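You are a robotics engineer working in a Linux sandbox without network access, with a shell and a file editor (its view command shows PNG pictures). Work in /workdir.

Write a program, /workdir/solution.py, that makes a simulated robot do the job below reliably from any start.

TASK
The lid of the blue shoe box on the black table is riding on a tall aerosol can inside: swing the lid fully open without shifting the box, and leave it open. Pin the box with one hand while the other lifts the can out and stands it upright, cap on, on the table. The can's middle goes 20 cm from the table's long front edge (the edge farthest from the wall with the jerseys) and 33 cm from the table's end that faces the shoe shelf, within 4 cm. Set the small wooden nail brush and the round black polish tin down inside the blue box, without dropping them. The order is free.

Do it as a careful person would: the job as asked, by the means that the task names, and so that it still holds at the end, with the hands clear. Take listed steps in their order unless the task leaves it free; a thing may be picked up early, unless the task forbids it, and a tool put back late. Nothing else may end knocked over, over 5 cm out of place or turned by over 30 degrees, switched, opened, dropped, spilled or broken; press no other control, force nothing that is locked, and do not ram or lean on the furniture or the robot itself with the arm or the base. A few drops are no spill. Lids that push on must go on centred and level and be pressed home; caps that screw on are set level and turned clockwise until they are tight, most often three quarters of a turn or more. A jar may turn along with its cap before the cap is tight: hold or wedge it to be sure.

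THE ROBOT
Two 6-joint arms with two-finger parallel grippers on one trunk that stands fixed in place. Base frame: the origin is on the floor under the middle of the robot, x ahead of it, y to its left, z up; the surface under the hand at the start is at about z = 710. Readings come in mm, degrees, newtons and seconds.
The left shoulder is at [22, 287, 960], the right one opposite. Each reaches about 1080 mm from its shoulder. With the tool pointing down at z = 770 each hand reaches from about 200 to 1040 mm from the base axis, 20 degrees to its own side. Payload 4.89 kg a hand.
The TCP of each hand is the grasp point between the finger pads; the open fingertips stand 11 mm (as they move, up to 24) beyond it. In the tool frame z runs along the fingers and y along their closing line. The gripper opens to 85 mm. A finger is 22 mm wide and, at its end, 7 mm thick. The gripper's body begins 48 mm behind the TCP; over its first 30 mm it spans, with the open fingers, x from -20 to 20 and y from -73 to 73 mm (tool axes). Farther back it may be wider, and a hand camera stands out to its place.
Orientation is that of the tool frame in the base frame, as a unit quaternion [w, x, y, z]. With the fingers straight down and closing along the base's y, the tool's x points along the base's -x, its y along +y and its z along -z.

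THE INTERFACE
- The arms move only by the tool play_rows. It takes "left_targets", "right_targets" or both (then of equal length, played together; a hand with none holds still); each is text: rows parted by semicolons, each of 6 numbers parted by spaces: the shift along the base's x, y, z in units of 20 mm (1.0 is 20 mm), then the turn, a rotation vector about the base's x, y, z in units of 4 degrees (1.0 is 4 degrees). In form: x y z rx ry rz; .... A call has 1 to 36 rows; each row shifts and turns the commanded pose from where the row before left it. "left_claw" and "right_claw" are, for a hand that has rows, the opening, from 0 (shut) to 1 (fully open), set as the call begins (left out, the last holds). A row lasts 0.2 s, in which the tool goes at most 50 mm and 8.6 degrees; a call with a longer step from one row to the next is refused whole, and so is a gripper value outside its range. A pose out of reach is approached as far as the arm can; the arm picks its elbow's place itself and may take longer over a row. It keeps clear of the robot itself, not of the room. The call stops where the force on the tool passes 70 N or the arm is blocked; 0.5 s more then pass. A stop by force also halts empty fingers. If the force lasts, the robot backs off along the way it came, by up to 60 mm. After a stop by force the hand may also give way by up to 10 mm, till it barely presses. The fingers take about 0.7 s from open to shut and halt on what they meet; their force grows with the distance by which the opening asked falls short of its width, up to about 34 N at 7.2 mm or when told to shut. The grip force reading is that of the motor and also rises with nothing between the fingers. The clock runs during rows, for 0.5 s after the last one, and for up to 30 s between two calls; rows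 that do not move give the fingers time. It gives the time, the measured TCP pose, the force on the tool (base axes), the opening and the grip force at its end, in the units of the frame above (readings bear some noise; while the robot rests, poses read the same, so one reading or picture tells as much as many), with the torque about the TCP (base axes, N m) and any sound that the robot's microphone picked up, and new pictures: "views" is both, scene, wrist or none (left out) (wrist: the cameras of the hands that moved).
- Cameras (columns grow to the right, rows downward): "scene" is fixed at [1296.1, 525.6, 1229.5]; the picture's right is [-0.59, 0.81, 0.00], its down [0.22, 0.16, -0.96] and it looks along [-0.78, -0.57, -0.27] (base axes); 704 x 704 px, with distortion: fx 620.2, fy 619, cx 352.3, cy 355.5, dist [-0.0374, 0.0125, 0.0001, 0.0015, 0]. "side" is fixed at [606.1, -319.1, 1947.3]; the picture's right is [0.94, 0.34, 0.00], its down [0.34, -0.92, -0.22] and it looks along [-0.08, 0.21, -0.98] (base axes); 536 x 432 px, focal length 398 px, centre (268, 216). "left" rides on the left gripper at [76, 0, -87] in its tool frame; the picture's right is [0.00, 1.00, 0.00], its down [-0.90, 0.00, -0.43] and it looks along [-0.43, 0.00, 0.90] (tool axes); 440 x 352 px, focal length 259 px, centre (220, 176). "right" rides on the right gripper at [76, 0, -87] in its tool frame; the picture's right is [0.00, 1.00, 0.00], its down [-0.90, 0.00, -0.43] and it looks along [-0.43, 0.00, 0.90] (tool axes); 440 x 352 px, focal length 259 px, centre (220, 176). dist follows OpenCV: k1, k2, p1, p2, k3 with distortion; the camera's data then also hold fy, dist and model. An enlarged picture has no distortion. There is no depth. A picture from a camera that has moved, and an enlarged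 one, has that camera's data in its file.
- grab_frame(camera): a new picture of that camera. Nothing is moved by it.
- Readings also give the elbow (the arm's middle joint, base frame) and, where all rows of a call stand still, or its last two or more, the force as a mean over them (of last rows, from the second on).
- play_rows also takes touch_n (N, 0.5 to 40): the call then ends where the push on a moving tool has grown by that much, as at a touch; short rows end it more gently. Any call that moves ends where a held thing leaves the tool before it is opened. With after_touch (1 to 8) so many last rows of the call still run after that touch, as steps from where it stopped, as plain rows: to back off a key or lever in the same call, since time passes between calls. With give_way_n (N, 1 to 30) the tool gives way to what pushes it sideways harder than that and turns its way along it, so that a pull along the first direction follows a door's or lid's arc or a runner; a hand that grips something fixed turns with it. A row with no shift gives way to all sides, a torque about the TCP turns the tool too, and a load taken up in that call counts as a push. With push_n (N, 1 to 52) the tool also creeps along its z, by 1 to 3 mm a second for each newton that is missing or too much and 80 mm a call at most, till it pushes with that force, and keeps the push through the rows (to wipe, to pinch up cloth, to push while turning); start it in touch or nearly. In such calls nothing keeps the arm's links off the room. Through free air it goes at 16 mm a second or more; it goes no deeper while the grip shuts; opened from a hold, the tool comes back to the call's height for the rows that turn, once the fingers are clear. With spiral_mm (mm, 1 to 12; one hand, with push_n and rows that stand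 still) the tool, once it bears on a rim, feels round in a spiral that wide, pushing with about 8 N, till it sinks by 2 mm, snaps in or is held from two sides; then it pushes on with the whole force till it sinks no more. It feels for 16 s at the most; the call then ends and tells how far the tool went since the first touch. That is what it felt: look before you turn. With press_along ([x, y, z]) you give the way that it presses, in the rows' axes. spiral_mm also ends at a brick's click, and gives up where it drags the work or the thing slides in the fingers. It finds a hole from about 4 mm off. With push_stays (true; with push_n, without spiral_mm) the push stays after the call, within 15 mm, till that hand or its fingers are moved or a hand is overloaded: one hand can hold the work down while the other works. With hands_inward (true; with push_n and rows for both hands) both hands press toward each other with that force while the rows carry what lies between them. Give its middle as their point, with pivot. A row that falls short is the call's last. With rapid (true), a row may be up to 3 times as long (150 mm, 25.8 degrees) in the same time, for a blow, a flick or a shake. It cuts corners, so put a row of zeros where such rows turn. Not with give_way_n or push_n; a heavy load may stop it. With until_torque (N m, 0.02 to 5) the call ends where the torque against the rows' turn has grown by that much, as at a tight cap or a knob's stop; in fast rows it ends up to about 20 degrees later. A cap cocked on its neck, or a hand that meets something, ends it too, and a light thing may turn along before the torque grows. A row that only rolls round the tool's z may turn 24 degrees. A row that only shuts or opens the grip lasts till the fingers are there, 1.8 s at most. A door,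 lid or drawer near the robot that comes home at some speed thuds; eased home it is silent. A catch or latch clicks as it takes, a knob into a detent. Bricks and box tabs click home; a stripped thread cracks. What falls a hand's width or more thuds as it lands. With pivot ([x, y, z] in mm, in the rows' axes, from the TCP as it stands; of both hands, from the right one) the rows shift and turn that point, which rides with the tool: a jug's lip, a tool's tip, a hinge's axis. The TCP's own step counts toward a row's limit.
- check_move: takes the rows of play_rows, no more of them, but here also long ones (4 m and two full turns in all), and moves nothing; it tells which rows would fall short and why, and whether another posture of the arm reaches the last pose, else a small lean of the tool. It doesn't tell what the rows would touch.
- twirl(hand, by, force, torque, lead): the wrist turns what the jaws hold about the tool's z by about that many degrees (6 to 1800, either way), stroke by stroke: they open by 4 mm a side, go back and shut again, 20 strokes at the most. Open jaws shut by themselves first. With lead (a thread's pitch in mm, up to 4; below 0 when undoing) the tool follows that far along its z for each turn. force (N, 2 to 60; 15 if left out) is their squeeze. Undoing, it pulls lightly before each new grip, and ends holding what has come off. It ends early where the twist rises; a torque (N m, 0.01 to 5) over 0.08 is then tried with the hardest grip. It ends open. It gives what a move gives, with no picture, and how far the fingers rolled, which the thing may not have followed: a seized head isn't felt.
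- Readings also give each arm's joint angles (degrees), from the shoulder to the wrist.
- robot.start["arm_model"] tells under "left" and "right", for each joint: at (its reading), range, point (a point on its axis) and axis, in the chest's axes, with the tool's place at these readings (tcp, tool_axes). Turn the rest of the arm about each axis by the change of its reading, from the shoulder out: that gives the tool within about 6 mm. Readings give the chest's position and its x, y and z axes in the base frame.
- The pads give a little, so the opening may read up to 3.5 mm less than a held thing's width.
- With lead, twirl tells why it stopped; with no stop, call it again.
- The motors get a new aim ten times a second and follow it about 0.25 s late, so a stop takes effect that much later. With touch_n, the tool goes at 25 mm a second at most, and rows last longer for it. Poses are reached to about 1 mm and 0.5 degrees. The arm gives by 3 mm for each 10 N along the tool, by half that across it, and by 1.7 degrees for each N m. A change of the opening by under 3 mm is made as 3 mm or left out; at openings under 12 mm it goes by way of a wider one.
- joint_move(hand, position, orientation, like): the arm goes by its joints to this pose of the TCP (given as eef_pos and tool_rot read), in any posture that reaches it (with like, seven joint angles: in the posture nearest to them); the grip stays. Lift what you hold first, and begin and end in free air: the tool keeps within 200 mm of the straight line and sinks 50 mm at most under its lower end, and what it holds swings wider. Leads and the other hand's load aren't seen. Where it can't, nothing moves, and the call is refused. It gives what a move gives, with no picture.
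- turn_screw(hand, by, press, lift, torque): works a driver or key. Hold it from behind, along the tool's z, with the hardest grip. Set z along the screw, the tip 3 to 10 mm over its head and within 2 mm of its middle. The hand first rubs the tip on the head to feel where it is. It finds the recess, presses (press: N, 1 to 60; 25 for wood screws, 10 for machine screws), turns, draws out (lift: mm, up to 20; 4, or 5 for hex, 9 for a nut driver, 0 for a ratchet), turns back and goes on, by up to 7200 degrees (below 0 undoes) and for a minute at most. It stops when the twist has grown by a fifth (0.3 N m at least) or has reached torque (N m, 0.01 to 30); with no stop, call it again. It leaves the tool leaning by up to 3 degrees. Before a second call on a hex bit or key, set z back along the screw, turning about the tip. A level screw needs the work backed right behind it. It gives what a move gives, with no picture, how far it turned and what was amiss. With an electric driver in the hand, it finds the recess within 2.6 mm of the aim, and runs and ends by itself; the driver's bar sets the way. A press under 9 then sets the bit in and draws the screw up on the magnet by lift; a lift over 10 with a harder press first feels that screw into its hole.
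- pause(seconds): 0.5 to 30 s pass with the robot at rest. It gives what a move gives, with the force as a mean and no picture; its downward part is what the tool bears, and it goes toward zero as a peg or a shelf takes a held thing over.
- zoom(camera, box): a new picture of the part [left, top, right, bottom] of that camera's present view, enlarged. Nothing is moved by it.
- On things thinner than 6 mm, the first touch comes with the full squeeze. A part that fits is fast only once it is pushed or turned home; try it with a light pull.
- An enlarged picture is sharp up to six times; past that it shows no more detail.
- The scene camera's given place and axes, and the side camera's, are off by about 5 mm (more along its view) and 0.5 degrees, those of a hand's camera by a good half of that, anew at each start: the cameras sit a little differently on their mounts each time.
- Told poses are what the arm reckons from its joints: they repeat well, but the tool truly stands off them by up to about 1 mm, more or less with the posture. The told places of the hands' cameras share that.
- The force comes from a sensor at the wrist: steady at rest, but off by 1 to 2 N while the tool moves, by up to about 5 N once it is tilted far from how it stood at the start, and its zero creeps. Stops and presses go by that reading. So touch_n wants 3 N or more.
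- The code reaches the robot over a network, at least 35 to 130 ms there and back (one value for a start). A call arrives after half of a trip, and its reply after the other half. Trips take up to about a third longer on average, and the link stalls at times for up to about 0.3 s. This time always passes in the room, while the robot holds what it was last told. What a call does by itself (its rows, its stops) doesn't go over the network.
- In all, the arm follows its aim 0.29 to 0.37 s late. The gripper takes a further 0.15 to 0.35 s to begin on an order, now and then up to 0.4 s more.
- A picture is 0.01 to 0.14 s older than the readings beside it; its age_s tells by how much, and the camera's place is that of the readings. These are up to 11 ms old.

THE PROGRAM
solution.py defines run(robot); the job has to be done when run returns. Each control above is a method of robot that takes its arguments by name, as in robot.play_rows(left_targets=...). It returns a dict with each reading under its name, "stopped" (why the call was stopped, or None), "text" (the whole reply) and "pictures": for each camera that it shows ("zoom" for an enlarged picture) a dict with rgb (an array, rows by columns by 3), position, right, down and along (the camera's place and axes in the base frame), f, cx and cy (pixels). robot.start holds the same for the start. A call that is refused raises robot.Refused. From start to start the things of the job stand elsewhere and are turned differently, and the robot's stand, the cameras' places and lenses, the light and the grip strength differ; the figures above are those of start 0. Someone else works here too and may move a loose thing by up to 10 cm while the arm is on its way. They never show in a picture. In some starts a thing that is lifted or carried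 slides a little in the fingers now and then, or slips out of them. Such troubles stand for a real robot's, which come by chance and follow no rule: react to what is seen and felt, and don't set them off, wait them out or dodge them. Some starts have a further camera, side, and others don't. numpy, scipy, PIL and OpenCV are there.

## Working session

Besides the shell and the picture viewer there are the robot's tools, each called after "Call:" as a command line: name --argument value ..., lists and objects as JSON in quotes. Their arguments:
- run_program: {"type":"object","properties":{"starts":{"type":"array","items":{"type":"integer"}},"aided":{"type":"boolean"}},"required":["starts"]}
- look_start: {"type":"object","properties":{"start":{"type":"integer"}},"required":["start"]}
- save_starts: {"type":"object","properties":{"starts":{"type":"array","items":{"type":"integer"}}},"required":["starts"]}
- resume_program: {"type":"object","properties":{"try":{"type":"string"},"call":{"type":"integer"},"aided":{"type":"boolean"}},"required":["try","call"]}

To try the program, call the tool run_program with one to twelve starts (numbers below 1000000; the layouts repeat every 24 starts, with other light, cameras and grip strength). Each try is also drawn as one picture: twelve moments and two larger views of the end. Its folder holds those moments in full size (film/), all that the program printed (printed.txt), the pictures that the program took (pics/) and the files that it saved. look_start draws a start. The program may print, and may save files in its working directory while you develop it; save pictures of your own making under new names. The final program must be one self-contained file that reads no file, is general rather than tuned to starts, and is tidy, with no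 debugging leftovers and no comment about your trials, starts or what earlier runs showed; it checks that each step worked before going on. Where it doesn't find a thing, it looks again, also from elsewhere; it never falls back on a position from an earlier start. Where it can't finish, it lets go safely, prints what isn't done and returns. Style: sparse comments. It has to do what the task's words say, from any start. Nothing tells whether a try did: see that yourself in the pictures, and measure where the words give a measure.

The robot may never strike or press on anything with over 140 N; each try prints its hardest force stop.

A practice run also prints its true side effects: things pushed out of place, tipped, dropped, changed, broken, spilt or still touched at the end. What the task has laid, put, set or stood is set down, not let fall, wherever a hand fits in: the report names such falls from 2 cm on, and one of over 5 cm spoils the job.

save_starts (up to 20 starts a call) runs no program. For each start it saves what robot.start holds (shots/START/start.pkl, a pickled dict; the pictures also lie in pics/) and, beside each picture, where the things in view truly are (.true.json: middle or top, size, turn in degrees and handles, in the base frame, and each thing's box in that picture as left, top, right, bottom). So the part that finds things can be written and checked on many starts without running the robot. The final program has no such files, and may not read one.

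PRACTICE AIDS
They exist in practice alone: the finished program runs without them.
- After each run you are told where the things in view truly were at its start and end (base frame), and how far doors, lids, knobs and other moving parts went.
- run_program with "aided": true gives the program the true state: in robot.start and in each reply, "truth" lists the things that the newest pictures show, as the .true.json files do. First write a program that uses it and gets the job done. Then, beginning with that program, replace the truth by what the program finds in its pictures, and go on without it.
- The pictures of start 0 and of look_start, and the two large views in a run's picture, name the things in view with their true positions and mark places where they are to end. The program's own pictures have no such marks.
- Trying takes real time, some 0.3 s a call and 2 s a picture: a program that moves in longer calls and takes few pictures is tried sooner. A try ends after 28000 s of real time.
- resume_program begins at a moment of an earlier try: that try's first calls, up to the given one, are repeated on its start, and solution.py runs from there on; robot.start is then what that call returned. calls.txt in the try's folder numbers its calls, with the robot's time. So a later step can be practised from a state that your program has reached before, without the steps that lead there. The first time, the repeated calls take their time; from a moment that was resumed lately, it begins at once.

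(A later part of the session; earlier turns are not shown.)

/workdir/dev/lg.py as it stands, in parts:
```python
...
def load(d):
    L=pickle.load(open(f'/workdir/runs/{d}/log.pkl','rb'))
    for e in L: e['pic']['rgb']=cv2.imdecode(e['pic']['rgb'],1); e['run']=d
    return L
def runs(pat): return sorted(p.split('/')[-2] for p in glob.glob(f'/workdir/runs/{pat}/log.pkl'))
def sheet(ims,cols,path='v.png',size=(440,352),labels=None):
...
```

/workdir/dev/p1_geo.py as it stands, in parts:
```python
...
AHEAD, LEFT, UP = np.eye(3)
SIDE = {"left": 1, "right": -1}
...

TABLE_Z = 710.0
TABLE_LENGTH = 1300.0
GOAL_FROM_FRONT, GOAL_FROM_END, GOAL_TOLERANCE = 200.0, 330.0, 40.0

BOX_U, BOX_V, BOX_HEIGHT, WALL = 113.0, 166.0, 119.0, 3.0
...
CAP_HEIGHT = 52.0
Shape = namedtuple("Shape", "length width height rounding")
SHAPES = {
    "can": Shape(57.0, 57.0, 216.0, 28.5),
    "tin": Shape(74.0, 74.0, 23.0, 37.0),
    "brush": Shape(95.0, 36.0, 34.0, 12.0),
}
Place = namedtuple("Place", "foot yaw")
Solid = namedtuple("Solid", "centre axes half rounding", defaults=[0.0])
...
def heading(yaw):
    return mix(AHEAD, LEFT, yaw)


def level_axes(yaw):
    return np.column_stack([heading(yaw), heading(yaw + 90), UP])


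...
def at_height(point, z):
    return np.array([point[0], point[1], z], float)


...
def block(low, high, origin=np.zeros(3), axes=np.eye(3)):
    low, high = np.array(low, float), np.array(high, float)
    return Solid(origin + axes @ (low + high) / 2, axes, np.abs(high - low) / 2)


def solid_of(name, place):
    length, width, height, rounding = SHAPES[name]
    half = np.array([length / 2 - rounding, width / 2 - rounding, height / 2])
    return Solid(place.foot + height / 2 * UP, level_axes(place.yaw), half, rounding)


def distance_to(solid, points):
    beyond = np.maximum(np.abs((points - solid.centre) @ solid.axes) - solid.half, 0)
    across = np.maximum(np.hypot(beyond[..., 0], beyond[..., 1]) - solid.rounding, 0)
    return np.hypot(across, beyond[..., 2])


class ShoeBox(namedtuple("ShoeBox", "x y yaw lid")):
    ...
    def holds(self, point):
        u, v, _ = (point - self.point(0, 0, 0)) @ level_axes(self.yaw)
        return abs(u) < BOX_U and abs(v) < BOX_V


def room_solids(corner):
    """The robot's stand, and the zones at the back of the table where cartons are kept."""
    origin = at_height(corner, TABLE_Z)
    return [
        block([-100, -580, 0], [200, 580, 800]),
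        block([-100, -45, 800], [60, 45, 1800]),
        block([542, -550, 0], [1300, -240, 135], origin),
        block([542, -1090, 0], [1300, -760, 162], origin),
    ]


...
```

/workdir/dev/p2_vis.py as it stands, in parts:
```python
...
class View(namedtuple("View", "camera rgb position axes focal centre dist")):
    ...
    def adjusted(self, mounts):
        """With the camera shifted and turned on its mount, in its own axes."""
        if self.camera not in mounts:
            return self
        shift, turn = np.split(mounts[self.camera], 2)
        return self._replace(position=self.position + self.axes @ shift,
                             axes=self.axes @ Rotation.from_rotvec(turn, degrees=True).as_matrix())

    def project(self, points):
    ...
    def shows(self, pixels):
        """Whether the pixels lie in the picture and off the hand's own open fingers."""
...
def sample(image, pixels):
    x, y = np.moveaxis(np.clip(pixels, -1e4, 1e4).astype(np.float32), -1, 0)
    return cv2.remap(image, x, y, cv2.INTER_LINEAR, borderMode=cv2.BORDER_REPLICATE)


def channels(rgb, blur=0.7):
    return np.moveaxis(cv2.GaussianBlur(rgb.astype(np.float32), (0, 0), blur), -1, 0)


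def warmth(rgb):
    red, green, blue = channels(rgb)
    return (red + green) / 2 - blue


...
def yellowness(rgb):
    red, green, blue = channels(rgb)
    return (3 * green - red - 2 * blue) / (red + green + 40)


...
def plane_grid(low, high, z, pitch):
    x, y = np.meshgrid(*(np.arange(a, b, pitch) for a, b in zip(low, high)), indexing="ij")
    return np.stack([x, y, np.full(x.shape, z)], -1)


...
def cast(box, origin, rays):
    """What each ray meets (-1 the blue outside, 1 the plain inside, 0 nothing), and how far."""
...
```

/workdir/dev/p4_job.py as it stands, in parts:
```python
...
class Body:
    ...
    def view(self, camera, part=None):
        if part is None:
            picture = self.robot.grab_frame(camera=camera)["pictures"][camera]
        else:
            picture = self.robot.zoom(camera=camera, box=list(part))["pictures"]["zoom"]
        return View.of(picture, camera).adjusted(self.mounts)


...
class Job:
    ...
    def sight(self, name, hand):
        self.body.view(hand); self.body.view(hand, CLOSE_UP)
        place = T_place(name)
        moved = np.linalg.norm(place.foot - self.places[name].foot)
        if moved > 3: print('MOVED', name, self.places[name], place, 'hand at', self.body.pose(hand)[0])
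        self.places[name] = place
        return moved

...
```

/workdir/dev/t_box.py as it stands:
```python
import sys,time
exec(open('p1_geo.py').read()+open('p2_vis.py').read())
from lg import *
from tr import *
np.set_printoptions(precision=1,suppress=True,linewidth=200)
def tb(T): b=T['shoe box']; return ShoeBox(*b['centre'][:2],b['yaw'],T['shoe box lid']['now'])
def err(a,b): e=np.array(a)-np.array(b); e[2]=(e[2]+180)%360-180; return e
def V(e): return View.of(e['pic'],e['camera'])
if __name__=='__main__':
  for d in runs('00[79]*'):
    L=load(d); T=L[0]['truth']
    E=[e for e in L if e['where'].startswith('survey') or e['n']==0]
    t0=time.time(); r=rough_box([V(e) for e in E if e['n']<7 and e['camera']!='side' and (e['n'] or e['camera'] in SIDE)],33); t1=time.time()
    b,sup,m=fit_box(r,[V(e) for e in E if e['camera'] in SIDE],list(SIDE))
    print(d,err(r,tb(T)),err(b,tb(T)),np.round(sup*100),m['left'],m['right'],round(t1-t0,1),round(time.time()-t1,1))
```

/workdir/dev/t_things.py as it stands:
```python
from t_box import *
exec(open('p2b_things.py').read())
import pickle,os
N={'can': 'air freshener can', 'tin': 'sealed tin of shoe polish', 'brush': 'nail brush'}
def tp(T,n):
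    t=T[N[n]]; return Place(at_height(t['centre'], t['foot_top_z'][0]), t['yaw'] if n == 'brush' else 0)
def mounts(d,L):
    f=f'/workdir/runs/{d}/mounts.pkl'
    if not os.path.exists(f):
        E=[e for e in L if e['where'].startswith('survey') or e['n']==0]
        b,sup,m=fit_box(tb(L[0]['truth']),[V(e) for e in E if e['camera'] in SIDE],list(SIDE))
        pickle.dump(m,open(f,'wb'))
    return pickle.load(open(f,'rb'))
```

View /workdir/dev/v.png

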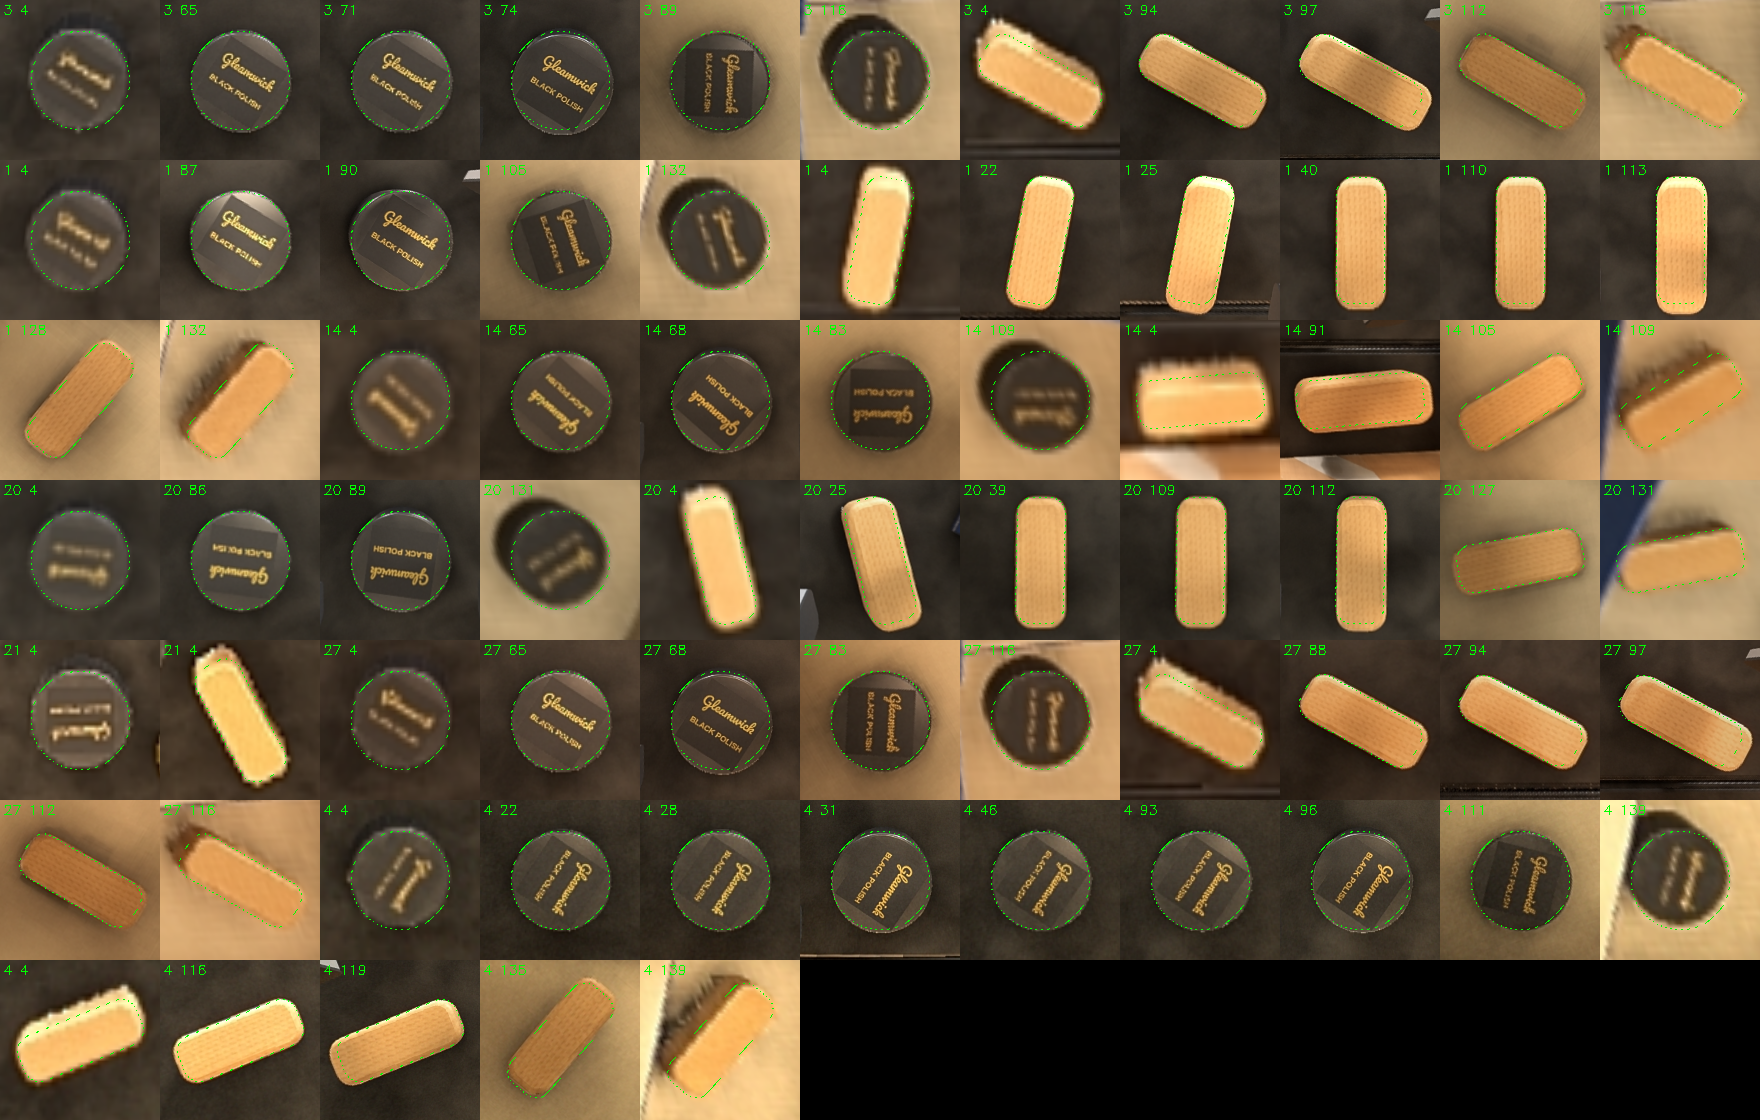

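```bash
cd /workdir/dev; cat > p2b_things.py <<'E'


# ---------------------------------------------------------------- finding the other things

OUTLINE_HEIGHT = {"tin": 22.5, "brush": 28.0}


def bird_view(view, grid, box):
    """The picture laid onto a level grid, and where that grid is in sight."""
    pixels = view.project(grid)
    depth = cast(box, view.position, grid.reshape(-1, 3) - view.position)[1]
    seen = view.shows(pixels) & (depth.reshape(grid.shape[:2]) > 0.999)
    return sample(view.rgb.astype(np.float32), pixels), seen


def edge_directions(rgb, seen, blur):
    """Edge normals at twice their angle, as complex numbers whose size saturates at 1."""
    rises = np.gradient(np.log(channels(rgb, blur) + 25), axis=(1, 2))
    doubled = ((rises[0] + 1j * rises[1]) ** 2).sum(0)
    return seen * doubled / (np.abs(doubled) + 6 * np.percentile(np.abs(doubled[seen]), 40) + 1e-9)


def mean_over(image, weights):
    weights = weights / np.abs(weights).sum()
    parts = (np.real, np.imag) if np.iscomplexobj(weights) else (np.real,)
    return sum(cv2.filter2D(part(image).astype(np.float32), -1, part(weights).astype(np.float32),
                            borderType=cv2.BORDER_CONSTANT) for part in parts)


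def ramp(values, low, high):
    return np.clip((values - low) / (high - low), 0, 1)


def likeness(name, view, box, grid, pitch, yaws):
    """For each yaw and grid point, how much the view looks like the tin or the brush lying there."""
    rgb, seen = bird_view(view, grid, box)
    if not seen.any():
        return np.zeros((len(yaws), *seen.shape))
    pixel = (view.position[2] - TABLE_Z) / view.focal[0]
    edges = edge_directions(rgb, seen, 0.7 * max(1, pixel / pitch))
    warm = warmth(rgb)
    size = pitch * np.ceil((SHAPES[name].length / 2 + 8) / pitch)
    patch = plane_grid((-size, -size), (size + 0.1, size + 0.1), 0, pitch)
    scores = []
    for yaw in yaws:
        core = solid_of(name, Place(np.zeros(3), yaw))
        beyond = distance_to(core._replace(rounding=0), patch) - core.rounding
        normal = np.gradient(beyond, pitch)
        outline = np.exp(-(beyond / pitch) ** 2) * (normal[0] + 1j * normal[1]) ** 2
        if name == "tin":
            lettering = ramp(ndimage.white_tophat(warm, int(18 / pitch)), 8, 25)
            colour = ramp(mean_over(lettering, beyond < -14) - mean_over(lettering, abs(beyond + 5) < 3), 0.03, 0.2)
            colour *= mean_over(seen & (rgb[..., 0] < 130), abs(beyond + 5) < 3) ** 2
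            scores.append(colour * (0.2 + 0.8 * mean_over(edges, outline)))
        else:
            ends = np.abs(patch @ heading(yaw)) > core.half[0]
            colour = mean_over(ramp(warm, 25, 45) * ramp(rgb[..., 0] / (rgb[..., 1] + 1), 1.05, 1.15), beyond < -3) ** 3
            scores.append(colour * np.minimum(*(mean_over(edges, outline * part) for part in (ends, ~ends))))
    return np.array(scores)


def find_lying(name, view, box, low, high):
    """How well the tin or the brush is matched between two corners, and its place."""
    def peak(low, high, floor, pitch, yaws):
        border = int(60 / pitch)
        grid = plane_grid(low[:2] - border * pitch, high[:2] + border * pitch, floor + OUTLINE_HEIGHT[name], pitch)
        inner = np.s_[border:-border, border:-border]
        scores = likeness(name, view, box, grid, pitch, yaws)[(..., *inner)]
        turn, *cell = np.unravel_index(scores.argmax(), scores.shape)
        point = grid[inner][tuple(cell)]
        return scores.max(), Place(at_height(point, TABLE_Z + WALL * box.holds(point)), yaws[turn])

    turns = name == "brush"
    score, (foot, yaw) = peak(low, high, TABLE_Z, 2.0, np.arange(0, 180, 7.5) if turns else [0])
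    return score, peak(foot - 5, foot + 5, foot[2], 0.7, yaw + np.arange(-5, 6) if turns else [0])[1]
E
cat > t_flat.py <<'E'
from t_things import *
import sys
R=[]
for d in runs(sys.argv[1]):
    L=load(d); m=mounts(d,L); t=L[0]['truth']['black table']['centre']; c=np.array([t[0]-656,t[1]+650])
    for name in ('tin','brush'):
        out=[];fal=[]
        for e in L:
            if e['camera'] not in SIDE or e['zoom'] or e['reading'][e['camera']+'_gripper_width']<80: continue
            p=tp(e['truth'],name); v=V(e).adjusted(m); b=tb(e['truth'])
            if v.axes[2,2]>-.6: continue
            g=plane_grid(p.foot[:2]-30,p.foot[:2]+30,p.foot[2]+OUTLINE_HEIGHT[name],3)
            vis=bird_view(v,g,b)[1].mean()
            t0=time.time();s,q=find_lying(name,v,b,c+[0,-1300],c+[560,0]);t1=time.time()-t0
            er=(q.foot-p.foot)[:2]; dy=(q.yaw-p.yaw+90)%180-90
            if np.linalg.norm(er)<20: out.append(f"{e['n']}:{s:.2f}/h{v.position[2]-710:.0f}/{np.linalg.norm(er):.1f}"+(f"/{dy:.0f}" if name=='brush' else '')+('B' if b.holds(p.foot) else ''))
            elif s>.2 or vis>.95: fal.append(f"{e['n']}:{s:.2f}"+('!' if vis>.95 else ''))
        print(d,name,round(t1,2),' '.join(out),'\n    FALSE',' '.join(fal))
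E
python3 t_flat.py '00[79]*'
```

```text
007_start3 tin 0.16 0:0.84/h644/1.6 4:0.84/h649/2.5 10:0.52/h487/2.8 12:0.20/h517/4.9 29:0.84/h649/2.5 33:0.74/h444/2.5 44:0.33/h277/1.4 63:0.84/h650/2.5 65:0.80/h279/1.3 68:0.67/h159/3.0 71:0.84/h279/2.3 74:0.71/h158/3.9 89:0.80/h282/0.9B 92:0.28/h648/2.0B 112:0.14/h290/0.4B 115:0.69/h646/2.0B 116:0.29/h648/2.3B 
    FALSE 
007_start3 brush 2.0 0:0.77/h644/2.8/4 4:0.76/h649/2.5/4 17:0.75/h491/5.7/4 19:0.20/h520/7.3/-3 29:0.72/h649/4.3/4 33:0.58/h444/8.0/-2 37:0.49/h354/1.8/-1 63:0.74/h650/1.9/2 65:0.59/h279/5.4/1 71:0.14/h279/19.2/1 92:0.72/h648/1.6/0 94:0.88/h288/1.6/1 97:0.70/h166/7.2/2 112:0.56/h290/2.1/0B 115:0.39/h646/5.8/4B 
    FALSE 12:0.31 28:0.34 44:0.37! 57:0.49 89:0.23 116:0.52
009_start1 tin 0.28 0:0.84/h605/2.8 4:0.86/h647/2.9 10:0.58/h488/2.9 12:0.79/h515/5.6 22:0.81/h286/3.4 40:0.32/h284/14.9 46:0.85/h647/2.9 51:0.81/h647/2.2 85:0.84/h646/2.9 87:0.49/h276/0.8 90:0.73/h157/2.0 105:0.83/h279/1.2B 108:0.32/h646/1.4B 128:0.09/h287/8.8B 131:0.91/h644/1.8B 132:0.32/h646/2.3B 
    FALSE 
009_start1 brush 2.25 0:0.69/h605/6.9/2 4:0.69/h647/8.5/2 10:0.70/h488/12.4/2 12:0.73/h515/11.9/2 17:0.69/h489/8.6/-0 19:0.68/h517/8.1/2 22:0.81/h286/4.7/2 25:0.75/h165/6.4/2 40:0.89/h284/4.8/1 46:0.76/h647/7.2/2 51:0.79/h647/2.5/-2 85:0.77/h646/2.8/-2 108:0.85/h646/2.5/-2 110:0.89/h285/4.8/1 113:0.80/h165/7.3/-1 128:0.56/h287/1.9/-0B 131:0.58/h644/4.6/2B 
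    FALSE 8:0.23 50:0.34 55:0.39 59:0.28 66:0.42! 79:0.33 105:0.27 132:0.52
009_start14 tin 0.4 0:0.90/h625/1.7 4:0.89/h646/2.1 10:0.77/h489/0.9 12:0.82/h519/1.4 24:0.90/h645/1.7 29:0.88/h645/2.1 33:0.79/h446/0.8 37:0.83/h351/2.3 44:0.26/h280/5.5 63:0.91/h647/1.7 65:0.86/h276/2.1 68:0.78/h155/2.1 83:0.88/h278/2.3 86:0.61/h646/2.1B 105:0.16/h287/3.4B 108:0.89/h648/0.9B 109:0.70/h646/2.1B 
    FALSE 
009_start14 brush 2.28 0:0.74/h625/10.2/-0 4:0.72/h646/7.7/-1 12:0.54/h519/6.9/-2 17:0.72/h488/6.6/4 19:0.72/h516/8.0/-0 24:0.67/h645/6.4/-1 29:0.65/h645/5.6/-0 33:0.42/h446/5.7/2 63:0.74/h647/7.2/0 86:0.73/h646/6.7/-0 88:0.77/h269/3.9/2 91:0.66/h160/6.4/0 105:0.67/h287/1.6/1B 108:0.48/h648/4.7/2B 
    FALSE 8:0.27 10:0.33 28:0.43 37:0.34! 44:0.31 57:0.36 83:0.36 109:0.51!
009_start20 tin 0.14 0:0.88/h627/0.2 4:0.88/h648/0.8 10:0.78/h486/1.4 12:0.81/h514/2.8 22:0.10/h273/13.5 50:0.88/h649/0.8 54:0.76/h443/2.1 84:0.82/h648/0.9 86:0.87/h276/0.7 89:0.78/h158/0.6 107:0.68/h649/1.3B 127:0.17/h289/6.6B 130:0.87/h645/2.6B 131:0.60/h648/1.9B 
    FALSE 65:0.27 104:0.25
009_start20 brush 1.98 0:0.71/h627/7.0/0 0:0.09/h611/9.7/-4 4:0.69/h648/7.1/2 19:0.47/h519/4.7/-2 22:0.81/h273/4.8/1 25:0.76/h164/5.7/1 39:0.93/h286/1.7/1 50:0.95/h649/0.7/0 54:0.86/h443/4.8/1 58:0.88/h351/4.5/1 84:0.96/h648/0.6/0 86:0.38/h276/2.3/6 107:0.96/h649/0.9/0 109:0.94/h284/1.1/1 112:0.84/h166/5.7/3 127:0.65/h289/2.8/2B 130:0.52/h645/3.4/2B 131:0.48/h648/4.1/-0B 
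    FALSE 8:0.32 10:0.33 12:0.25 17:0.45 49:0.29 65:0.27 78:0.33
009_start21 tin 0.14 0:0.28/h656/2.6 4:0.74/h646/1.4 12:0.33/h520/2.5 19:0.20/h518/4.1 29:0.75/h649/1.5 33:0.78/h448/0.8 37:0.35/h352/10.8 
    FALSE 0:0.21
009_start21 brush 1.65 0:0.74/h656/2.9/0 4:0.71/h646/1.6/0 8:0.46/h522/1.1/-14 17:0.80/h490/2.7/1 19:0.79/h518/7.4/0 29:0.74/h649/1.6/1 
    FALSE 12:0.29 28:0.36 33:0.34! 37:0.36
009_start27 tin 0.14 0:0.85/h640/2.1 4:0.84/h652/2.9 10:0.74/h486/1.5 12:0.28/h514/7.4 29:0.82/h652/2.9 33:0.79/h443/1.4 63:0.84/h652/2.9 65:0.66/h281/2.7 68:0.70/h162/3.5 83:0.74/h285/1.4B 86:0.25/h652/0.9B 112:0.19/h294/8.5B 115:0.79/h643/2.5B 116:0.25/h651/0.9B 
    FALSE 44:0.32!
009_start27 brush 1.84 0:0.77/h640/2.9/4 4:0.73/h652/2.9/4 17:0.76/h494/2.5/-1 19:0.20/h522/4.4/-5 29:0.74/h652/2.8/0 33:0.50/h443/6.6/-1 37:0.56/h358/2.9/-2 63:0.75/h652/2.3/0 65:0.44/h281/5.5/-2 86:0.75/h652/2.9/4 88:0.88/h290/2.9/0 91:0.57/h170/6.2/2 94:0.87/h291/2.0/0 97:0.67/h170/8.0/2 112:0.51/h294/2.5/0B 
    FALSE 10:0.24 12:0.34 28:0.37 44:0.37! 57:0.34 83:0.30 115:0.40! 116:0.55
009_start4 tin 0.14 0:0.85/h622/2.4 0:0.86/h599/1.1 3:0.34/h645/15.7 4:0.83/h645/3.1 10:0.85/h487/2.6 12:0.85/h514/4.3 22:0.86/h274/0.3 25:0.72/h154/2.0 28:0.85/h273/0.6 31:0.76/h154/2.1 46:0.80/h275/1.1 52:0.85/h644/2.7 57:0.85/h644/2.8 91:0.79/h645/2.8 93:0.78/h273/1.1 96:0.70/h154/2.5 111:0.87/h276/1.4 135:0.11/h285/12.1B 138:0.82/h645/5.4B 
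    FALSE 72:0.23!
009_start4 brush 1.94 0:0.63/h622/5.9/-2 4:0.66/h645/2.6/-4 10:0.63/h487/4.4/0 12:0.64/h514/5.9/-6 22:0.52/h274/5.6/2 28:0.53/h273/5.6/-0 46:0.69/h275/8.1/0 52:0.68/h644/2.1/-4 57:0.66/h644/2.1/-4 91:0.38/h645/4.9/-0 93:0.69/h273/8.4/-0 114:0.69/h645/3.2/-4 116:0.84/h282/1.1/-0 119:0.70/h162/6.7/-2 135:0.53/h285/1.0/-2B 138:0.48/h645/2.4/-0B 
    FALSE 8:0.23 17:0.21 56:0.33 61:0.36 65:0.26 72:0.42! 85:0.39 111:0.24 139:0.29
```

```bash
cd /workdir/dev; cat > t_lat.py <<'E'
from t_things import *
import sys
M=[]
for d in runs(sys.argv[1]):
    L=load(d); m=mounts(d,L); M+=list(m.values())
    out=[]
    for e in L:
        if e['camera']!='right' or e['zoom'] or 'pick>sight' not in e['where']: continue
        p=tp(e['truth'],'tin'); b=tb(e['truth'])
        if np.linalg.norm(np.array(e['reading']['right_eef_pos'][:2])-p.foot[:2])>40: continue
        w,x,y,z=e['reading']['right_tool_rot']; R=Rotation.from_quat([x,y,z,w]).as_matrix()
        out.append(' '.join(str(((find_lying('tin',v,b,p.foot-20,p.foot+20)[1].foot-p.foot)@R)[:2]) for v in (V(e),V(e).adjusted(m))))
    print(d,m['right'],' | '.join(out))
np.set_printoptions(precision=2)
print(np.mean(M,0),np.std(M,0))
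E
python3 t_lat.py '00[79]*'
```

```text
007_start3 [ 3.   3.1 -3.3  0.3  0.2 -0.2] [ 0.1 -3.4] [-1.2  0.6] | [-0.6 -2.1] [-1.2  1.2] | [ 0.1 -2.1] [-3.9  1.2]
009_start1 [ 5.8  1.2 -1.5  0.1 -0.6  0.1] [ 0.5 -3.3] [-0.8 -0.2] | [ 0.5 -3.3] [-1.4  0.1]
009_start14 [ 3.   0.8 -1.   0.3 -0.2 -0.1] [-2.6 -0.8] [-1.9  1.2] | [-1.2 -1.4] [-1.9  1.2]
009_start20 [ 3.9  3.7 -1.2 -0.  -0.2 -0.2] [ 3.4 -3.4] [-0.6 -0.1] | [ 4.1 -2.7] [-0.6  0.6]
009_start21 [ 2.6  3.1 -1.   0.2  0.2  0.2] 
009_start27 [ 0.3  3.3 -6.8  0.2 -0.3 -0.4] [0.1 1.9] [-2.6  0.6] | [2.1 0.5] [-3.3  1.3]
009_start4 [ 4.4  2.8  2.2  0.1 -0.2  0.1] [ 2.1 -3.4] [0.1 0.6] | [ 2.1 -3.4] [-0.6  0.6] | [-0.  -2.7] [-1.9  1.3] | [ 2.1 -2.8] [-0.6  0.6] | [ 0.  -2.1] [-1.9  1.9]
[ 1.75  1.86 -0.85  0.16 -0.08 -0.03] [2.2  2.02 3.03 0.14 0.25 0.16]
```

```bash
cd /workdir/dev; python3 - <<'E'
s=open('p1_geo.py').read()
s=s.replace('''TABLE_Z = 710.0
TABLE_LENGTH = 1300.0
''','''TABLE_Z = 710.0
''')
s=s.replace('''    "brush": Shape(95.0, 36.0, 34.0, 12.0),
''','''    "brush": Shape(95.0, 36.0, 34.0, 12.0),
    "table": Shape(450.0, 1300.0, 0.0, 20.0),
''')
s=s.replace('''def room_solids(corner):
    """The robot's stand, and the zones at the back of the table where cartons are kept."""
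    origin = at_height(corner, TABLE_Z)
    return [
        block([-100, -580, 0], [200, 580, 800]),
        block([-100, -45, 800], [60, 45, 1800]),
        block([542, -550, 0], [1300, -240, 135], origin),
        block([542, -1090, 0], [1300, -760, 162], origin),
    ]
''','''def table_point(table, from_front, from_shelf_end):
    depth, length, *_ = SHAPES["table"]
    offset = [from_front - depth / 2, length / 2 - from_shelf_end, 0]
    return table.foot + level_axes(table.yaw) @ offset


def room_solids(table):
    """The robot's stand, and the zones behind the table where cartons are kept."""
    frame = table_point(table, 0, 0), level_axes(table.yaw)
    return [
        block([-100, -580, 0], [200, 580, 800]),
        block([-100, -45, 800], [60, 45, 1800]),
        block([542, -550, 0], [1300, -240, 135], *frame),
        block([542, -1090, 0], [1300, -760, 162], *frame),
    ]
''')
open('p1_geo.py','w').write(s)
E
cat > p2b_things.py <<'E'


# ---------------------------------------------------------------- finding the other things

OUTLINE_HEIGHT = {"tin": 23.0, "brush": 30.0}


def bird_view(view, grid, box):
    """The picture laid onto a level grid, and where that grid is in sight."""
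    pixels = view.project(grid)
    depth = cast(box, view.position, grid.reshape(-1, 3) - view.position)[1]
    seen = view.shows(pixels) & (depth.reshape(grid.shape[:2]) > 0.999)
    return sample(view.rgb.astype(np.float32), pixels), seen


def edge_directions(rgb, seen, blur=0.7):
    """Edge normals at twice their angle, as complex numbers whose size saturates at 1."""
    rises = np.gradient(np.log(channels(rgb, blur) + 25), axis=(1, 2))
    doubled = ((rises[0] + 1j * rises[1]) ** 2).sum(0)
    grain = np.percentile(np.abs(doubled[seen]), 40) if seen.any() else 0
    return seen * doubled / (np.abs(doubled) + 6 * grain + 1e-9)


def template(name, yaw, pitch, width):
    """Around a thing, the distance beyond its outline, and the edge directions along that."""
    core = solid_of(name, Place(np.zeros(3), yaw))
    size = pitch * np.ceil(((np.abs(core.axes) @ core.half)[:2] + core.rounding + 3 * width) / pitch)
    patch = plane_grid(-size, size + pitch / 2, 0, pitch)
    beyond = distance_to(core._replace(rounding=0), patch) - core.rounding
    normal = np.gradient(beyond, pitch)
    return beyond, np.exp(-(beyond / width) ** 2) * (normal[0] + 1j * normal[1]) ** 2


def mean_over(image, weights):
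    weights = weights / np.abs(weights).sum()
    parts = (np.real, np.imag) if np.iscomplexobj(weights) else (np.real,)
    return sum(cv2.filter2D(part(image).astype(np.float32), -1, part(weights).astype(np.float32),
                            borderType=cv2.BORDER_CONSTANT) for part in parts)


def ramp(values, low, high):
    return np.clip((values - low) / (high - low), 0, 1)


def peak_of(scores, grid, yaws):
    turn, *cell = np.unravel_index(np.argmax(scores), np.shape(scores))
    return np.max(scores), Place(at_height(grid[tuple(cell)], TABLE_Z), yaws[turn])


def find_table(views, box):
    """How well the views show the table's outline, and its place."""
    pitch, yaws = 4.0, np.arange(-12, 12.1, 0.5)
    grid = plane_grid((100, -1000), (1150, 1000), TABLE_Z, pitch)
    laid = [bird_view(view, grid, box) for view in views]
    edges = sum(edge_directions(*each) for each in laid) / np.maximum(sum(seen for _, seen in laid), 1)
    return peak_of([mean_over(edges, template("table", yaw, pitch, pitch)[1]) for yaw in yaws], grid, yaws)


def tin_scores(rgb, seen, edges, pitch, yaws):
    """A dark disc with gold lettering in the middle."""
    beyond, outline = template("tin", 0, pitch, max(pitch, 1.5))
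    rim = abs(beyond + 5) < 3
    gold = ramp(ndimage.white_tophat(warmth(rgb), int(18 / pitch)), 8, 25)
    lettered = ramp(mean_over(gold, beyond < -14) - mean_over(gold, rim), 0.03, 0.2)
    dark = mean_over(seen & (rgb[..., 0] < 150), rim)
    return [lettered * dark ** 2 * (0.2 + 0.8 * mean_over(edges, outline))]


def brush_scores(rgb, seen, edges, pitch, yaws):
    """A wooden block with edges at its sides and at its ends."""
    wood = ramp(warmth(rgb), 25, 45) * ramp(rgb[..., 0] / (rgb[..., 1] + 1), 1.05, 1.15)
    scores = []
    for yaw in yaws:
        beyond, outline = template("brush", yaw, pitch, 2.5)
        ends = (outline * np.exp(-2j * np.radians(yaw))).real > 0
        edged = np.minimum(mean_over(edges, outline * ends), mean_over(edges, outline * ~ends))
        scores.append(edged * mean_over(wood, beyond < -3) ** 3)
    return scores


def find_lying(name, view, box, middle, reach):
    """How well the view shows the tin or the brush within reach of a point, and its place."""
    def search(middle, reach, pitch, yaws):
        border = int(60 / pitch)
        inner = np.s_[border:-border, border:-border]
        half = np.add(reach, border * pitch)
        grid = plane_grid(middle[:2] - half, middle[:2] + half, middle[2] + OUTLINE_HEIGHT[name], pitch)
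        rgb, seen = bird_view(view, grid, box)
        pixel = (view.position[2] - TABLE_Z) / view.focal[0]
        edges = edge_directions(rgb, seen, 0.7 * max(1, pixel / pitch))
        scores = (tin_scores if name == "tin" else brush_scores)(rgb, seen, edges, pitch, yaws)
        score, (foot, yaw) = peak_of([each[inner] for each in scores], grid[inner], yaws)
        return score, Place(foot + WALL * box.holds(foot) * UP, yaw * (name == "brush"))

    score, rough = search(middle, reach, 2.0, np.arange(0, 180, 7.5))
    return score, search(rough.foot, 6, 0.7, rough.yaw + np.arange(-5, 6))[1]


def find_can(view, box, middle, reach):
    """How well the view shows the cap of an upright can within reach of a point, and its place.

    Laid onto the levels of its top and of its foot, the cap's yellow overlaps in just its disc.
    """
    pitch, top = 1.0, middle[2] + SHAPES["can"].height
    yellow = ramp(yellowness(view.rgb), 0.3, 0.42)
    overlap = 1
    for level in (top - 2, top - CAP_HEIGHT + 3):
        grid = plane_grid(middle[:2] - reach - 45, middle[:2] + reach + 45, level, pitch)
        overlap = overlap * sample(yellow, view.project(grid)) * bird_view(view, grid, box)[1]
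    beyond, _ = template("can", 0, pitch, 5.0)
    scores = mean_over(overlap, beyond < 0) - mean_over(overlap, abs(beyond - 7) < 7)
    score, (foot, _) = peak_of([scores], grid, [0])
    return score, Place(foot + WALL * box.holds(foot) * UP, 0)
E
cat > t_can.py <<'E'
from t_things import *
import sys
for d in runs(sys.argv[1]):
    L=load(d); m=mounts(d,L); t=L[0]['truth']['black table']['centre']; c=np.array([t[0]-656+225,t[1],710])
    t0=time.time(); s,p=find_table([V(e).adjusted(m) for e in L if e['where'].startswith('survey') and e['camera'] in SIDE][:2],tb(L[0]['truth'])); 
    print(d,'table',round(s,2),p.foot-c,p.yaw,round(time.time()-t0,1))
    out=[];fal=[]
    for e in L:
        if e['zoom']: continue
        p=tp(e['truth'],'can'); v=V(e).adjusted(m); b=tb(e['truth'])
        if b.lid<100 or p.foot[2]>714: continue
        g=plane_grid(p.foot[:2]-30,p.foot[:2]+30,p.foot[2]+200,3)
        vis=bird_view(v,g,b)[1].mean()
        if vis<.95: continue
        s,q=find_can(v,b,p.foot,150)
        er=(q.foot-p.foot)[:2]
        out.append(f"{e['n']}{e['camera'][:2]}:{s:.2f}/h{v.position[2]-710:.0f}/{np.linalg.norm(er):.1f}")
    print('   ',' '.join(out))
E
python3 t_can.py '00[79]*'
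```

```text
007_start3 table 0.48 [-6.  6.  0.] 0.0 1.0
    30sc:0.29/h1049/8.2 31si:0.73/h1243/4.1 33le:0.67/h444/2.2 57le:0.81/h273/3.2 115le:0.83/h646/1.0 117sc:0.67/h1049/13.9 118si:0.84/h1243/1.4
009_start1 table 0.53 [0. 6. 0.] 0.0 0.8
    50le:0.19/h644/2.2 51ri:0.89/h647/1.0 52sc:0.79/h1104/9.4 53si:0.41/h1195/4.0 55le:0.77/h445/1.4 131le:0.25/h644/1.0 133sc:0.80/h1104/8.1 134si:0.38/h1195/2.2
009_start14 table 0.5 [ 0. -4.  0.] 0.0 0.8
    28le:0.02/h648/14.4 29ri:0.28/h645/1.0 30sc:0.70/h640/17.7 31si:0.04/h1215/2.2 33le:0.78/h446/1.4 48le:0.53/h252/0.0 57le:0.13/h276/5.8 108le:0.01/h648/16.0 110sc:0.68/h640/18.4 111si:0.04/h1215/3.6
009_start20 table 0.53 [0. 8. 0.] 0.0 0.8
    49le:0.69/h643/2.2 51sc:0.79/h593/31.8 52si:0.02/h1174/4.5 54le:0.83/h443/1.0 65le:0.80/h275/1.0 69le:0.84/h248/3.2 78le:0.85/h273/1.4 130le:0.48/h645/2.8 132sc:0.79/h593/38.3 133si:0.65/h1174/7.1
009_start21 table 0.49 [-2. -2.  0.] 0.0 0.8
    30sc:0.66/h765/8.2 31si:0.26/h1137/2.0 33le:0.57/h448/1.0
009_start27 table 0.48 [-2. -6.  0.] 0.0 0.9
    30sc:0.15/h1074/10.6 31si:0.01/h1239/1.0 33le:0.51/h443/1.4 57le:0.12/h269/7.1 115le:0.04/h643/4.5 117sc:0.24/h1074/10.6 118si:0.15/h1239/2.2
009_start4 table 0.49 [-4. -8.  0.] 0.0 0.8
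    58sc:0.83/h917/3.2 59si:0.67/h1185/2.2 61le:0.74/h444/2.0 85le:0.42/h269/7.2 138le:0.16/h645/2.2 140sc:0.86/h917/6.3 141si:0.80/h1185/2.2
```

```bash
cd /workdir/dev; python3 - <<'E'
from t_things import *
ims=[];lab=[]
for d,ns in (('009_start14',(28,57,108)),('009_start27',(33,57,115)),('009_start4',(85,138)),('009_start1',(50,59))):
    L=load(d)
    for e in L:
        if e['n'] in ns:
            v=V(e); p=tp(e['truth'],'can'); c=v.project(p.foot+190*UP); r=60*259/np.linalg.norm(p.foot+190*UP-v.position)
            g=c+plane_grid((-1,-1),(1,1),0,.01)[...,:2].transpose(1,0,2)*r
            ims+= [sample(v.rgb,g), np.clip(sample(yellowness(v.rgb),g)*400,0,255)]; lab+=[f"{d[9:]} {e['n']}",'']
            print(d,e['n'],'top',sample(v.rgb,v.project(p.foot+216*UP)[None,None])[0,0])
sheet(ims,10,size=(170,170),labels=lab)
E
```

```text
009_start14 28 top [248 246 173]
009_start14 57 top [255 255 171]
009_start14 108 top [253 252 169]
009_start27 33 top [255 255 150]
009_start27 57 top [254 254 177]
009_start27 115 top [255 255 177]
009_start4 85 top [246 236 139]
009_start4 138 top [242 232 134]
009_start1 50 top [254 254 162]
009_start1 59 top [254 254 145]
```

View /workdir/dev/v.png

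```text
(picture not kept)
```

```bash
cd /workdir/dev; python3 - <<'E'
s=open('p2b_things.py').read()
a=s.index('    pitch, top = 1.0')
s=s[:a]+'''    top, yellow = middle[2] + SHAPES["can"].height, yellowness(view.rgb)
    overlap, seen = np.inf, True
    for level in (top - 2, top - CAP_HEIGHT + 2):
        grid = plane_grid(middle[:2] - reach - 40, middle[:2] + reach + 40, level, 1.0)
        overlap = np.minimum(overlap, sample(yellow, view.project(grid)))
        seen = seen & bird_view(view, grid, box)[1]
    beyond, outline = template("can", 0, 1.0, 1.5)
    fall = -slope(overlap) * seen
    scores = mean_over(fall / (np.abs(fall) + 0.01), np.abs(outline) * slope(beyond))
    scores *= mean_over(ramp(overlap, 0.15, 0.3) * seen, beyond < -3) ** 2
    score, (foot, _) = peak_of([scores], grid, [0])
    return score, Place(foot + WALL * box.holds(foot) * UP, 0)
'''
s=s.replace('''def edge_directions(rgb, seen, blur=0.7):
    """Edge normals at twice their angle, as complex numbers whose size saturates at 1."""
    rises = np.gradient(np.log(channels(rgb, blur) + 25), axis=(1, 2))
    doubled = ((rises[0] + 1j * rises[1]) ** 2).sum(0)
''','''def slope(image):
    return np.gradient(image, axis=-2) + 1j * np.gradient(image, axis=-1)


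def edge_directions(rgb, seen, blur=0.7):
    """Edge normals at twice their angle, as complex numbers whose size saturates at 1."""
    doubled = (slope(np.log(channels(rgb, blur) + 25)) ** 2).sum(0)
''')
s=s.replace('''    normal = np.gradient(beyond, pitch)
    return beyond, np.exp(-(beyond / width) ** 2) * (normal[0] + 1j * normal[1]) ** 2
''','''    return beyond, np.exp(-(beyond / width) ** 2) * slope(beyond) ** 2
''')
open('p2b_things.py','w').write(s)
E
sed -i 's/"table": Shape(450.0, 1300.0/"table": Shape(450.0, 1312.0/' p1_geo.py
python3 t_can.py '00[79]*'
python3 - <<'E'
from t_things import *
for d in runs('00[79]*'):
    L=load(d); m=mounts(d,L); t=L[0]['truth']['black table']['centre']; c=np.array([t[0]-656+225,t[1],710])
    vs=[V(e).adjusted(m) for e in L if e['where'].startswith('survey') and e['camera'] in SIDE][:2]
    o=[]
    for v,sg in zip(vs,(1,-1)):
        g=plane_grid((c[0]-150,c[1]+sg*650-25),(c[0]+150,c[1]+sg*650+25),710,1.); pr=np.log(sample(v.rgb.astype(np.float32),v.project(g))+25).mean((0,2)); o.append(sg*(np.abs(np.gradient(pr)).argmax()-25))
        g=plane_grid((c[0]-250,c[1]+sg*450-100),(c[0]-200,c[1]+sg*450+100),710,1.); pr=np.log(sample(v.rgb.astype(np.float32),v.project(g))+25).mean((1,2)); o.append(np.abs(np.gradient(pr)).argmax()-25)
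    print(d,np.array(o),L[0]['truth']['black table']['size'])
E
```

```text
007_start3 table 0.56 [-6. -2.  0.] 0.0 1.2
    30sc:0.77/h1049/8.2 31si:0.77/h1243/3.2 33le:0.82/h444/2.2 57le:0.79/h273/2.0 115le:0.78/h646/1.4 117sc:0.72/h1049/12.2 118si:0.79/h1243/2.2
009_start1 table 0.61 [ 0. -2.  0.] 0.0 1.0
    50le:0.73/h644/1.0 51ri:0.80/h647/1.4 52sc:0.72/h1104/9.8 53si:0.75/h1195/3.2 55le:0.84/h445/1.4 131le:0.68/h644/2.2 133sc:0.80/h1104/8.9 134si:0.80/h1195/1.4
009_start14 table 0.59 [0. 0. 0.] 0.0 1.0
    28le:0.37/h648/1.0 29ri:0.66/h645/1.0 30sc:0.70/h640/15.5 31si:0.39/h1215/5.1 33le:0.79/h446/1.4 48le:0.25/h252/2.2 57le:0.46/h276/2.8 108le:0.26/h648/7.1 110sc:0.50/h640/23.4 111si:0.46/h1215/3.2
009_start20 table 0.64 [0. 0. 0.] 0.0 1.0
    49le:0.77/h643/1.4 51sc:0.66/h593/30.9 52si:0.10/h1174/3.6 54le:0.81/h443/1.0 65le:0.72/h275/1.0 69le:0.58/h248/3.2 78le:0.66/h273/2.0 130le:0.45/h645/1.4 132sc:0.64/h593/34.8 133si:0.76/h1174/6.7
009_start21 table 0.58 [-2.  2.  0.] 0.0 1.0
    30sc:0.62/h765/10.0 31si:0.56/h1137/3.2 33le:0.53/h448/2.2
009_start27 table 0.58 [-2.  2.  0.] 0.0 1.0
    30sc:0.65/h1074/9.9 31si:0.55/h1239/1.4 33le:0.82/h443/2.8 57le:0.48/h269/5.4 115le:0.34/h643/0.0 117sc:0.79/h1074/9.9 118si:0.70/h1239/1.0
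009_start4 table 0.59 [-4.  0.  0.] 0.0 0.9
    58sc:0.76/h917/4.5 59si:0.73/h1185/3.2 61le:0.81/h444/2.0 85le:0.67/h269/5.8 138le:0.42/h645/5.4 140sc:0.81/h917/6.3 141si:0.74/h1185/3.0
007_start3 [ 6 -5  9 -1] [1316.0, 1312.0, 710.0]
009_start1 [ 7  0 11 -2] [1316.0, 1312.0, 710.0]
009_start14 [8 3 6 1] [1316.0, 1312.0, 710.0]
009_start20 [7 2 7 0] [1316.0, 1312.0, 710.0]
009_start21 [ 7 -3  5  2] [1316.0, 1312.0, 710.0]
009_start27 [ 8 -1  6 -1] [1316.0, 1312.0, 710.0]
009_start4 [6 0 7 0] [1316.0, 1312.0, 710.0]
```

```bash
cd /workdir/dev; sed -i 's/"table": Shape(450.0, 1312.0/"table": Shape(450.0, 1316.0/' p1_geo.py; python3 - <<'E'
from t_things import *
ims=[];lab=[]
for d,ns in (('009_start14',(28,83,109,37)),('009_start27',(116,115,44)),('007_start3',(57,116)),('009_start20',(17,)),('009_start1',(66,132,55)),('009_start4',(72,85))):
    L=load(d); m=mounts(d,L); t=L[0]['truth']['black table']['centre']; c=np.array([t[0]-656+275,t[1],710])
    for e in L:
        if e['n'] in ns:
            v=V(e).adjusted(m); b=tb(e['truth'])
            s,p=find_lying('brush',v,b,c,np.array([275,650]))
            g=plane_grid(p.foot[:2]-90,p.foot[:2]+90,740,1)
            rgb,seen=bird_view(v,g,b)
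            dist=distance_to(solid_of('brush',p)._replace(rounding=0),g)-12
            rgb[(abs(dist)<.5)&(np.indices(dist.shape).sum(0)%6<3)]=(0,255,0); rgb[~seen]*=.5
            ims.append(rgb); lab.append(f"{d[9:]} {e['n']} {s:.2f}")
sheet(ims,8,size=(180,180),labels=lab)
E
```

```text
(no output)
```

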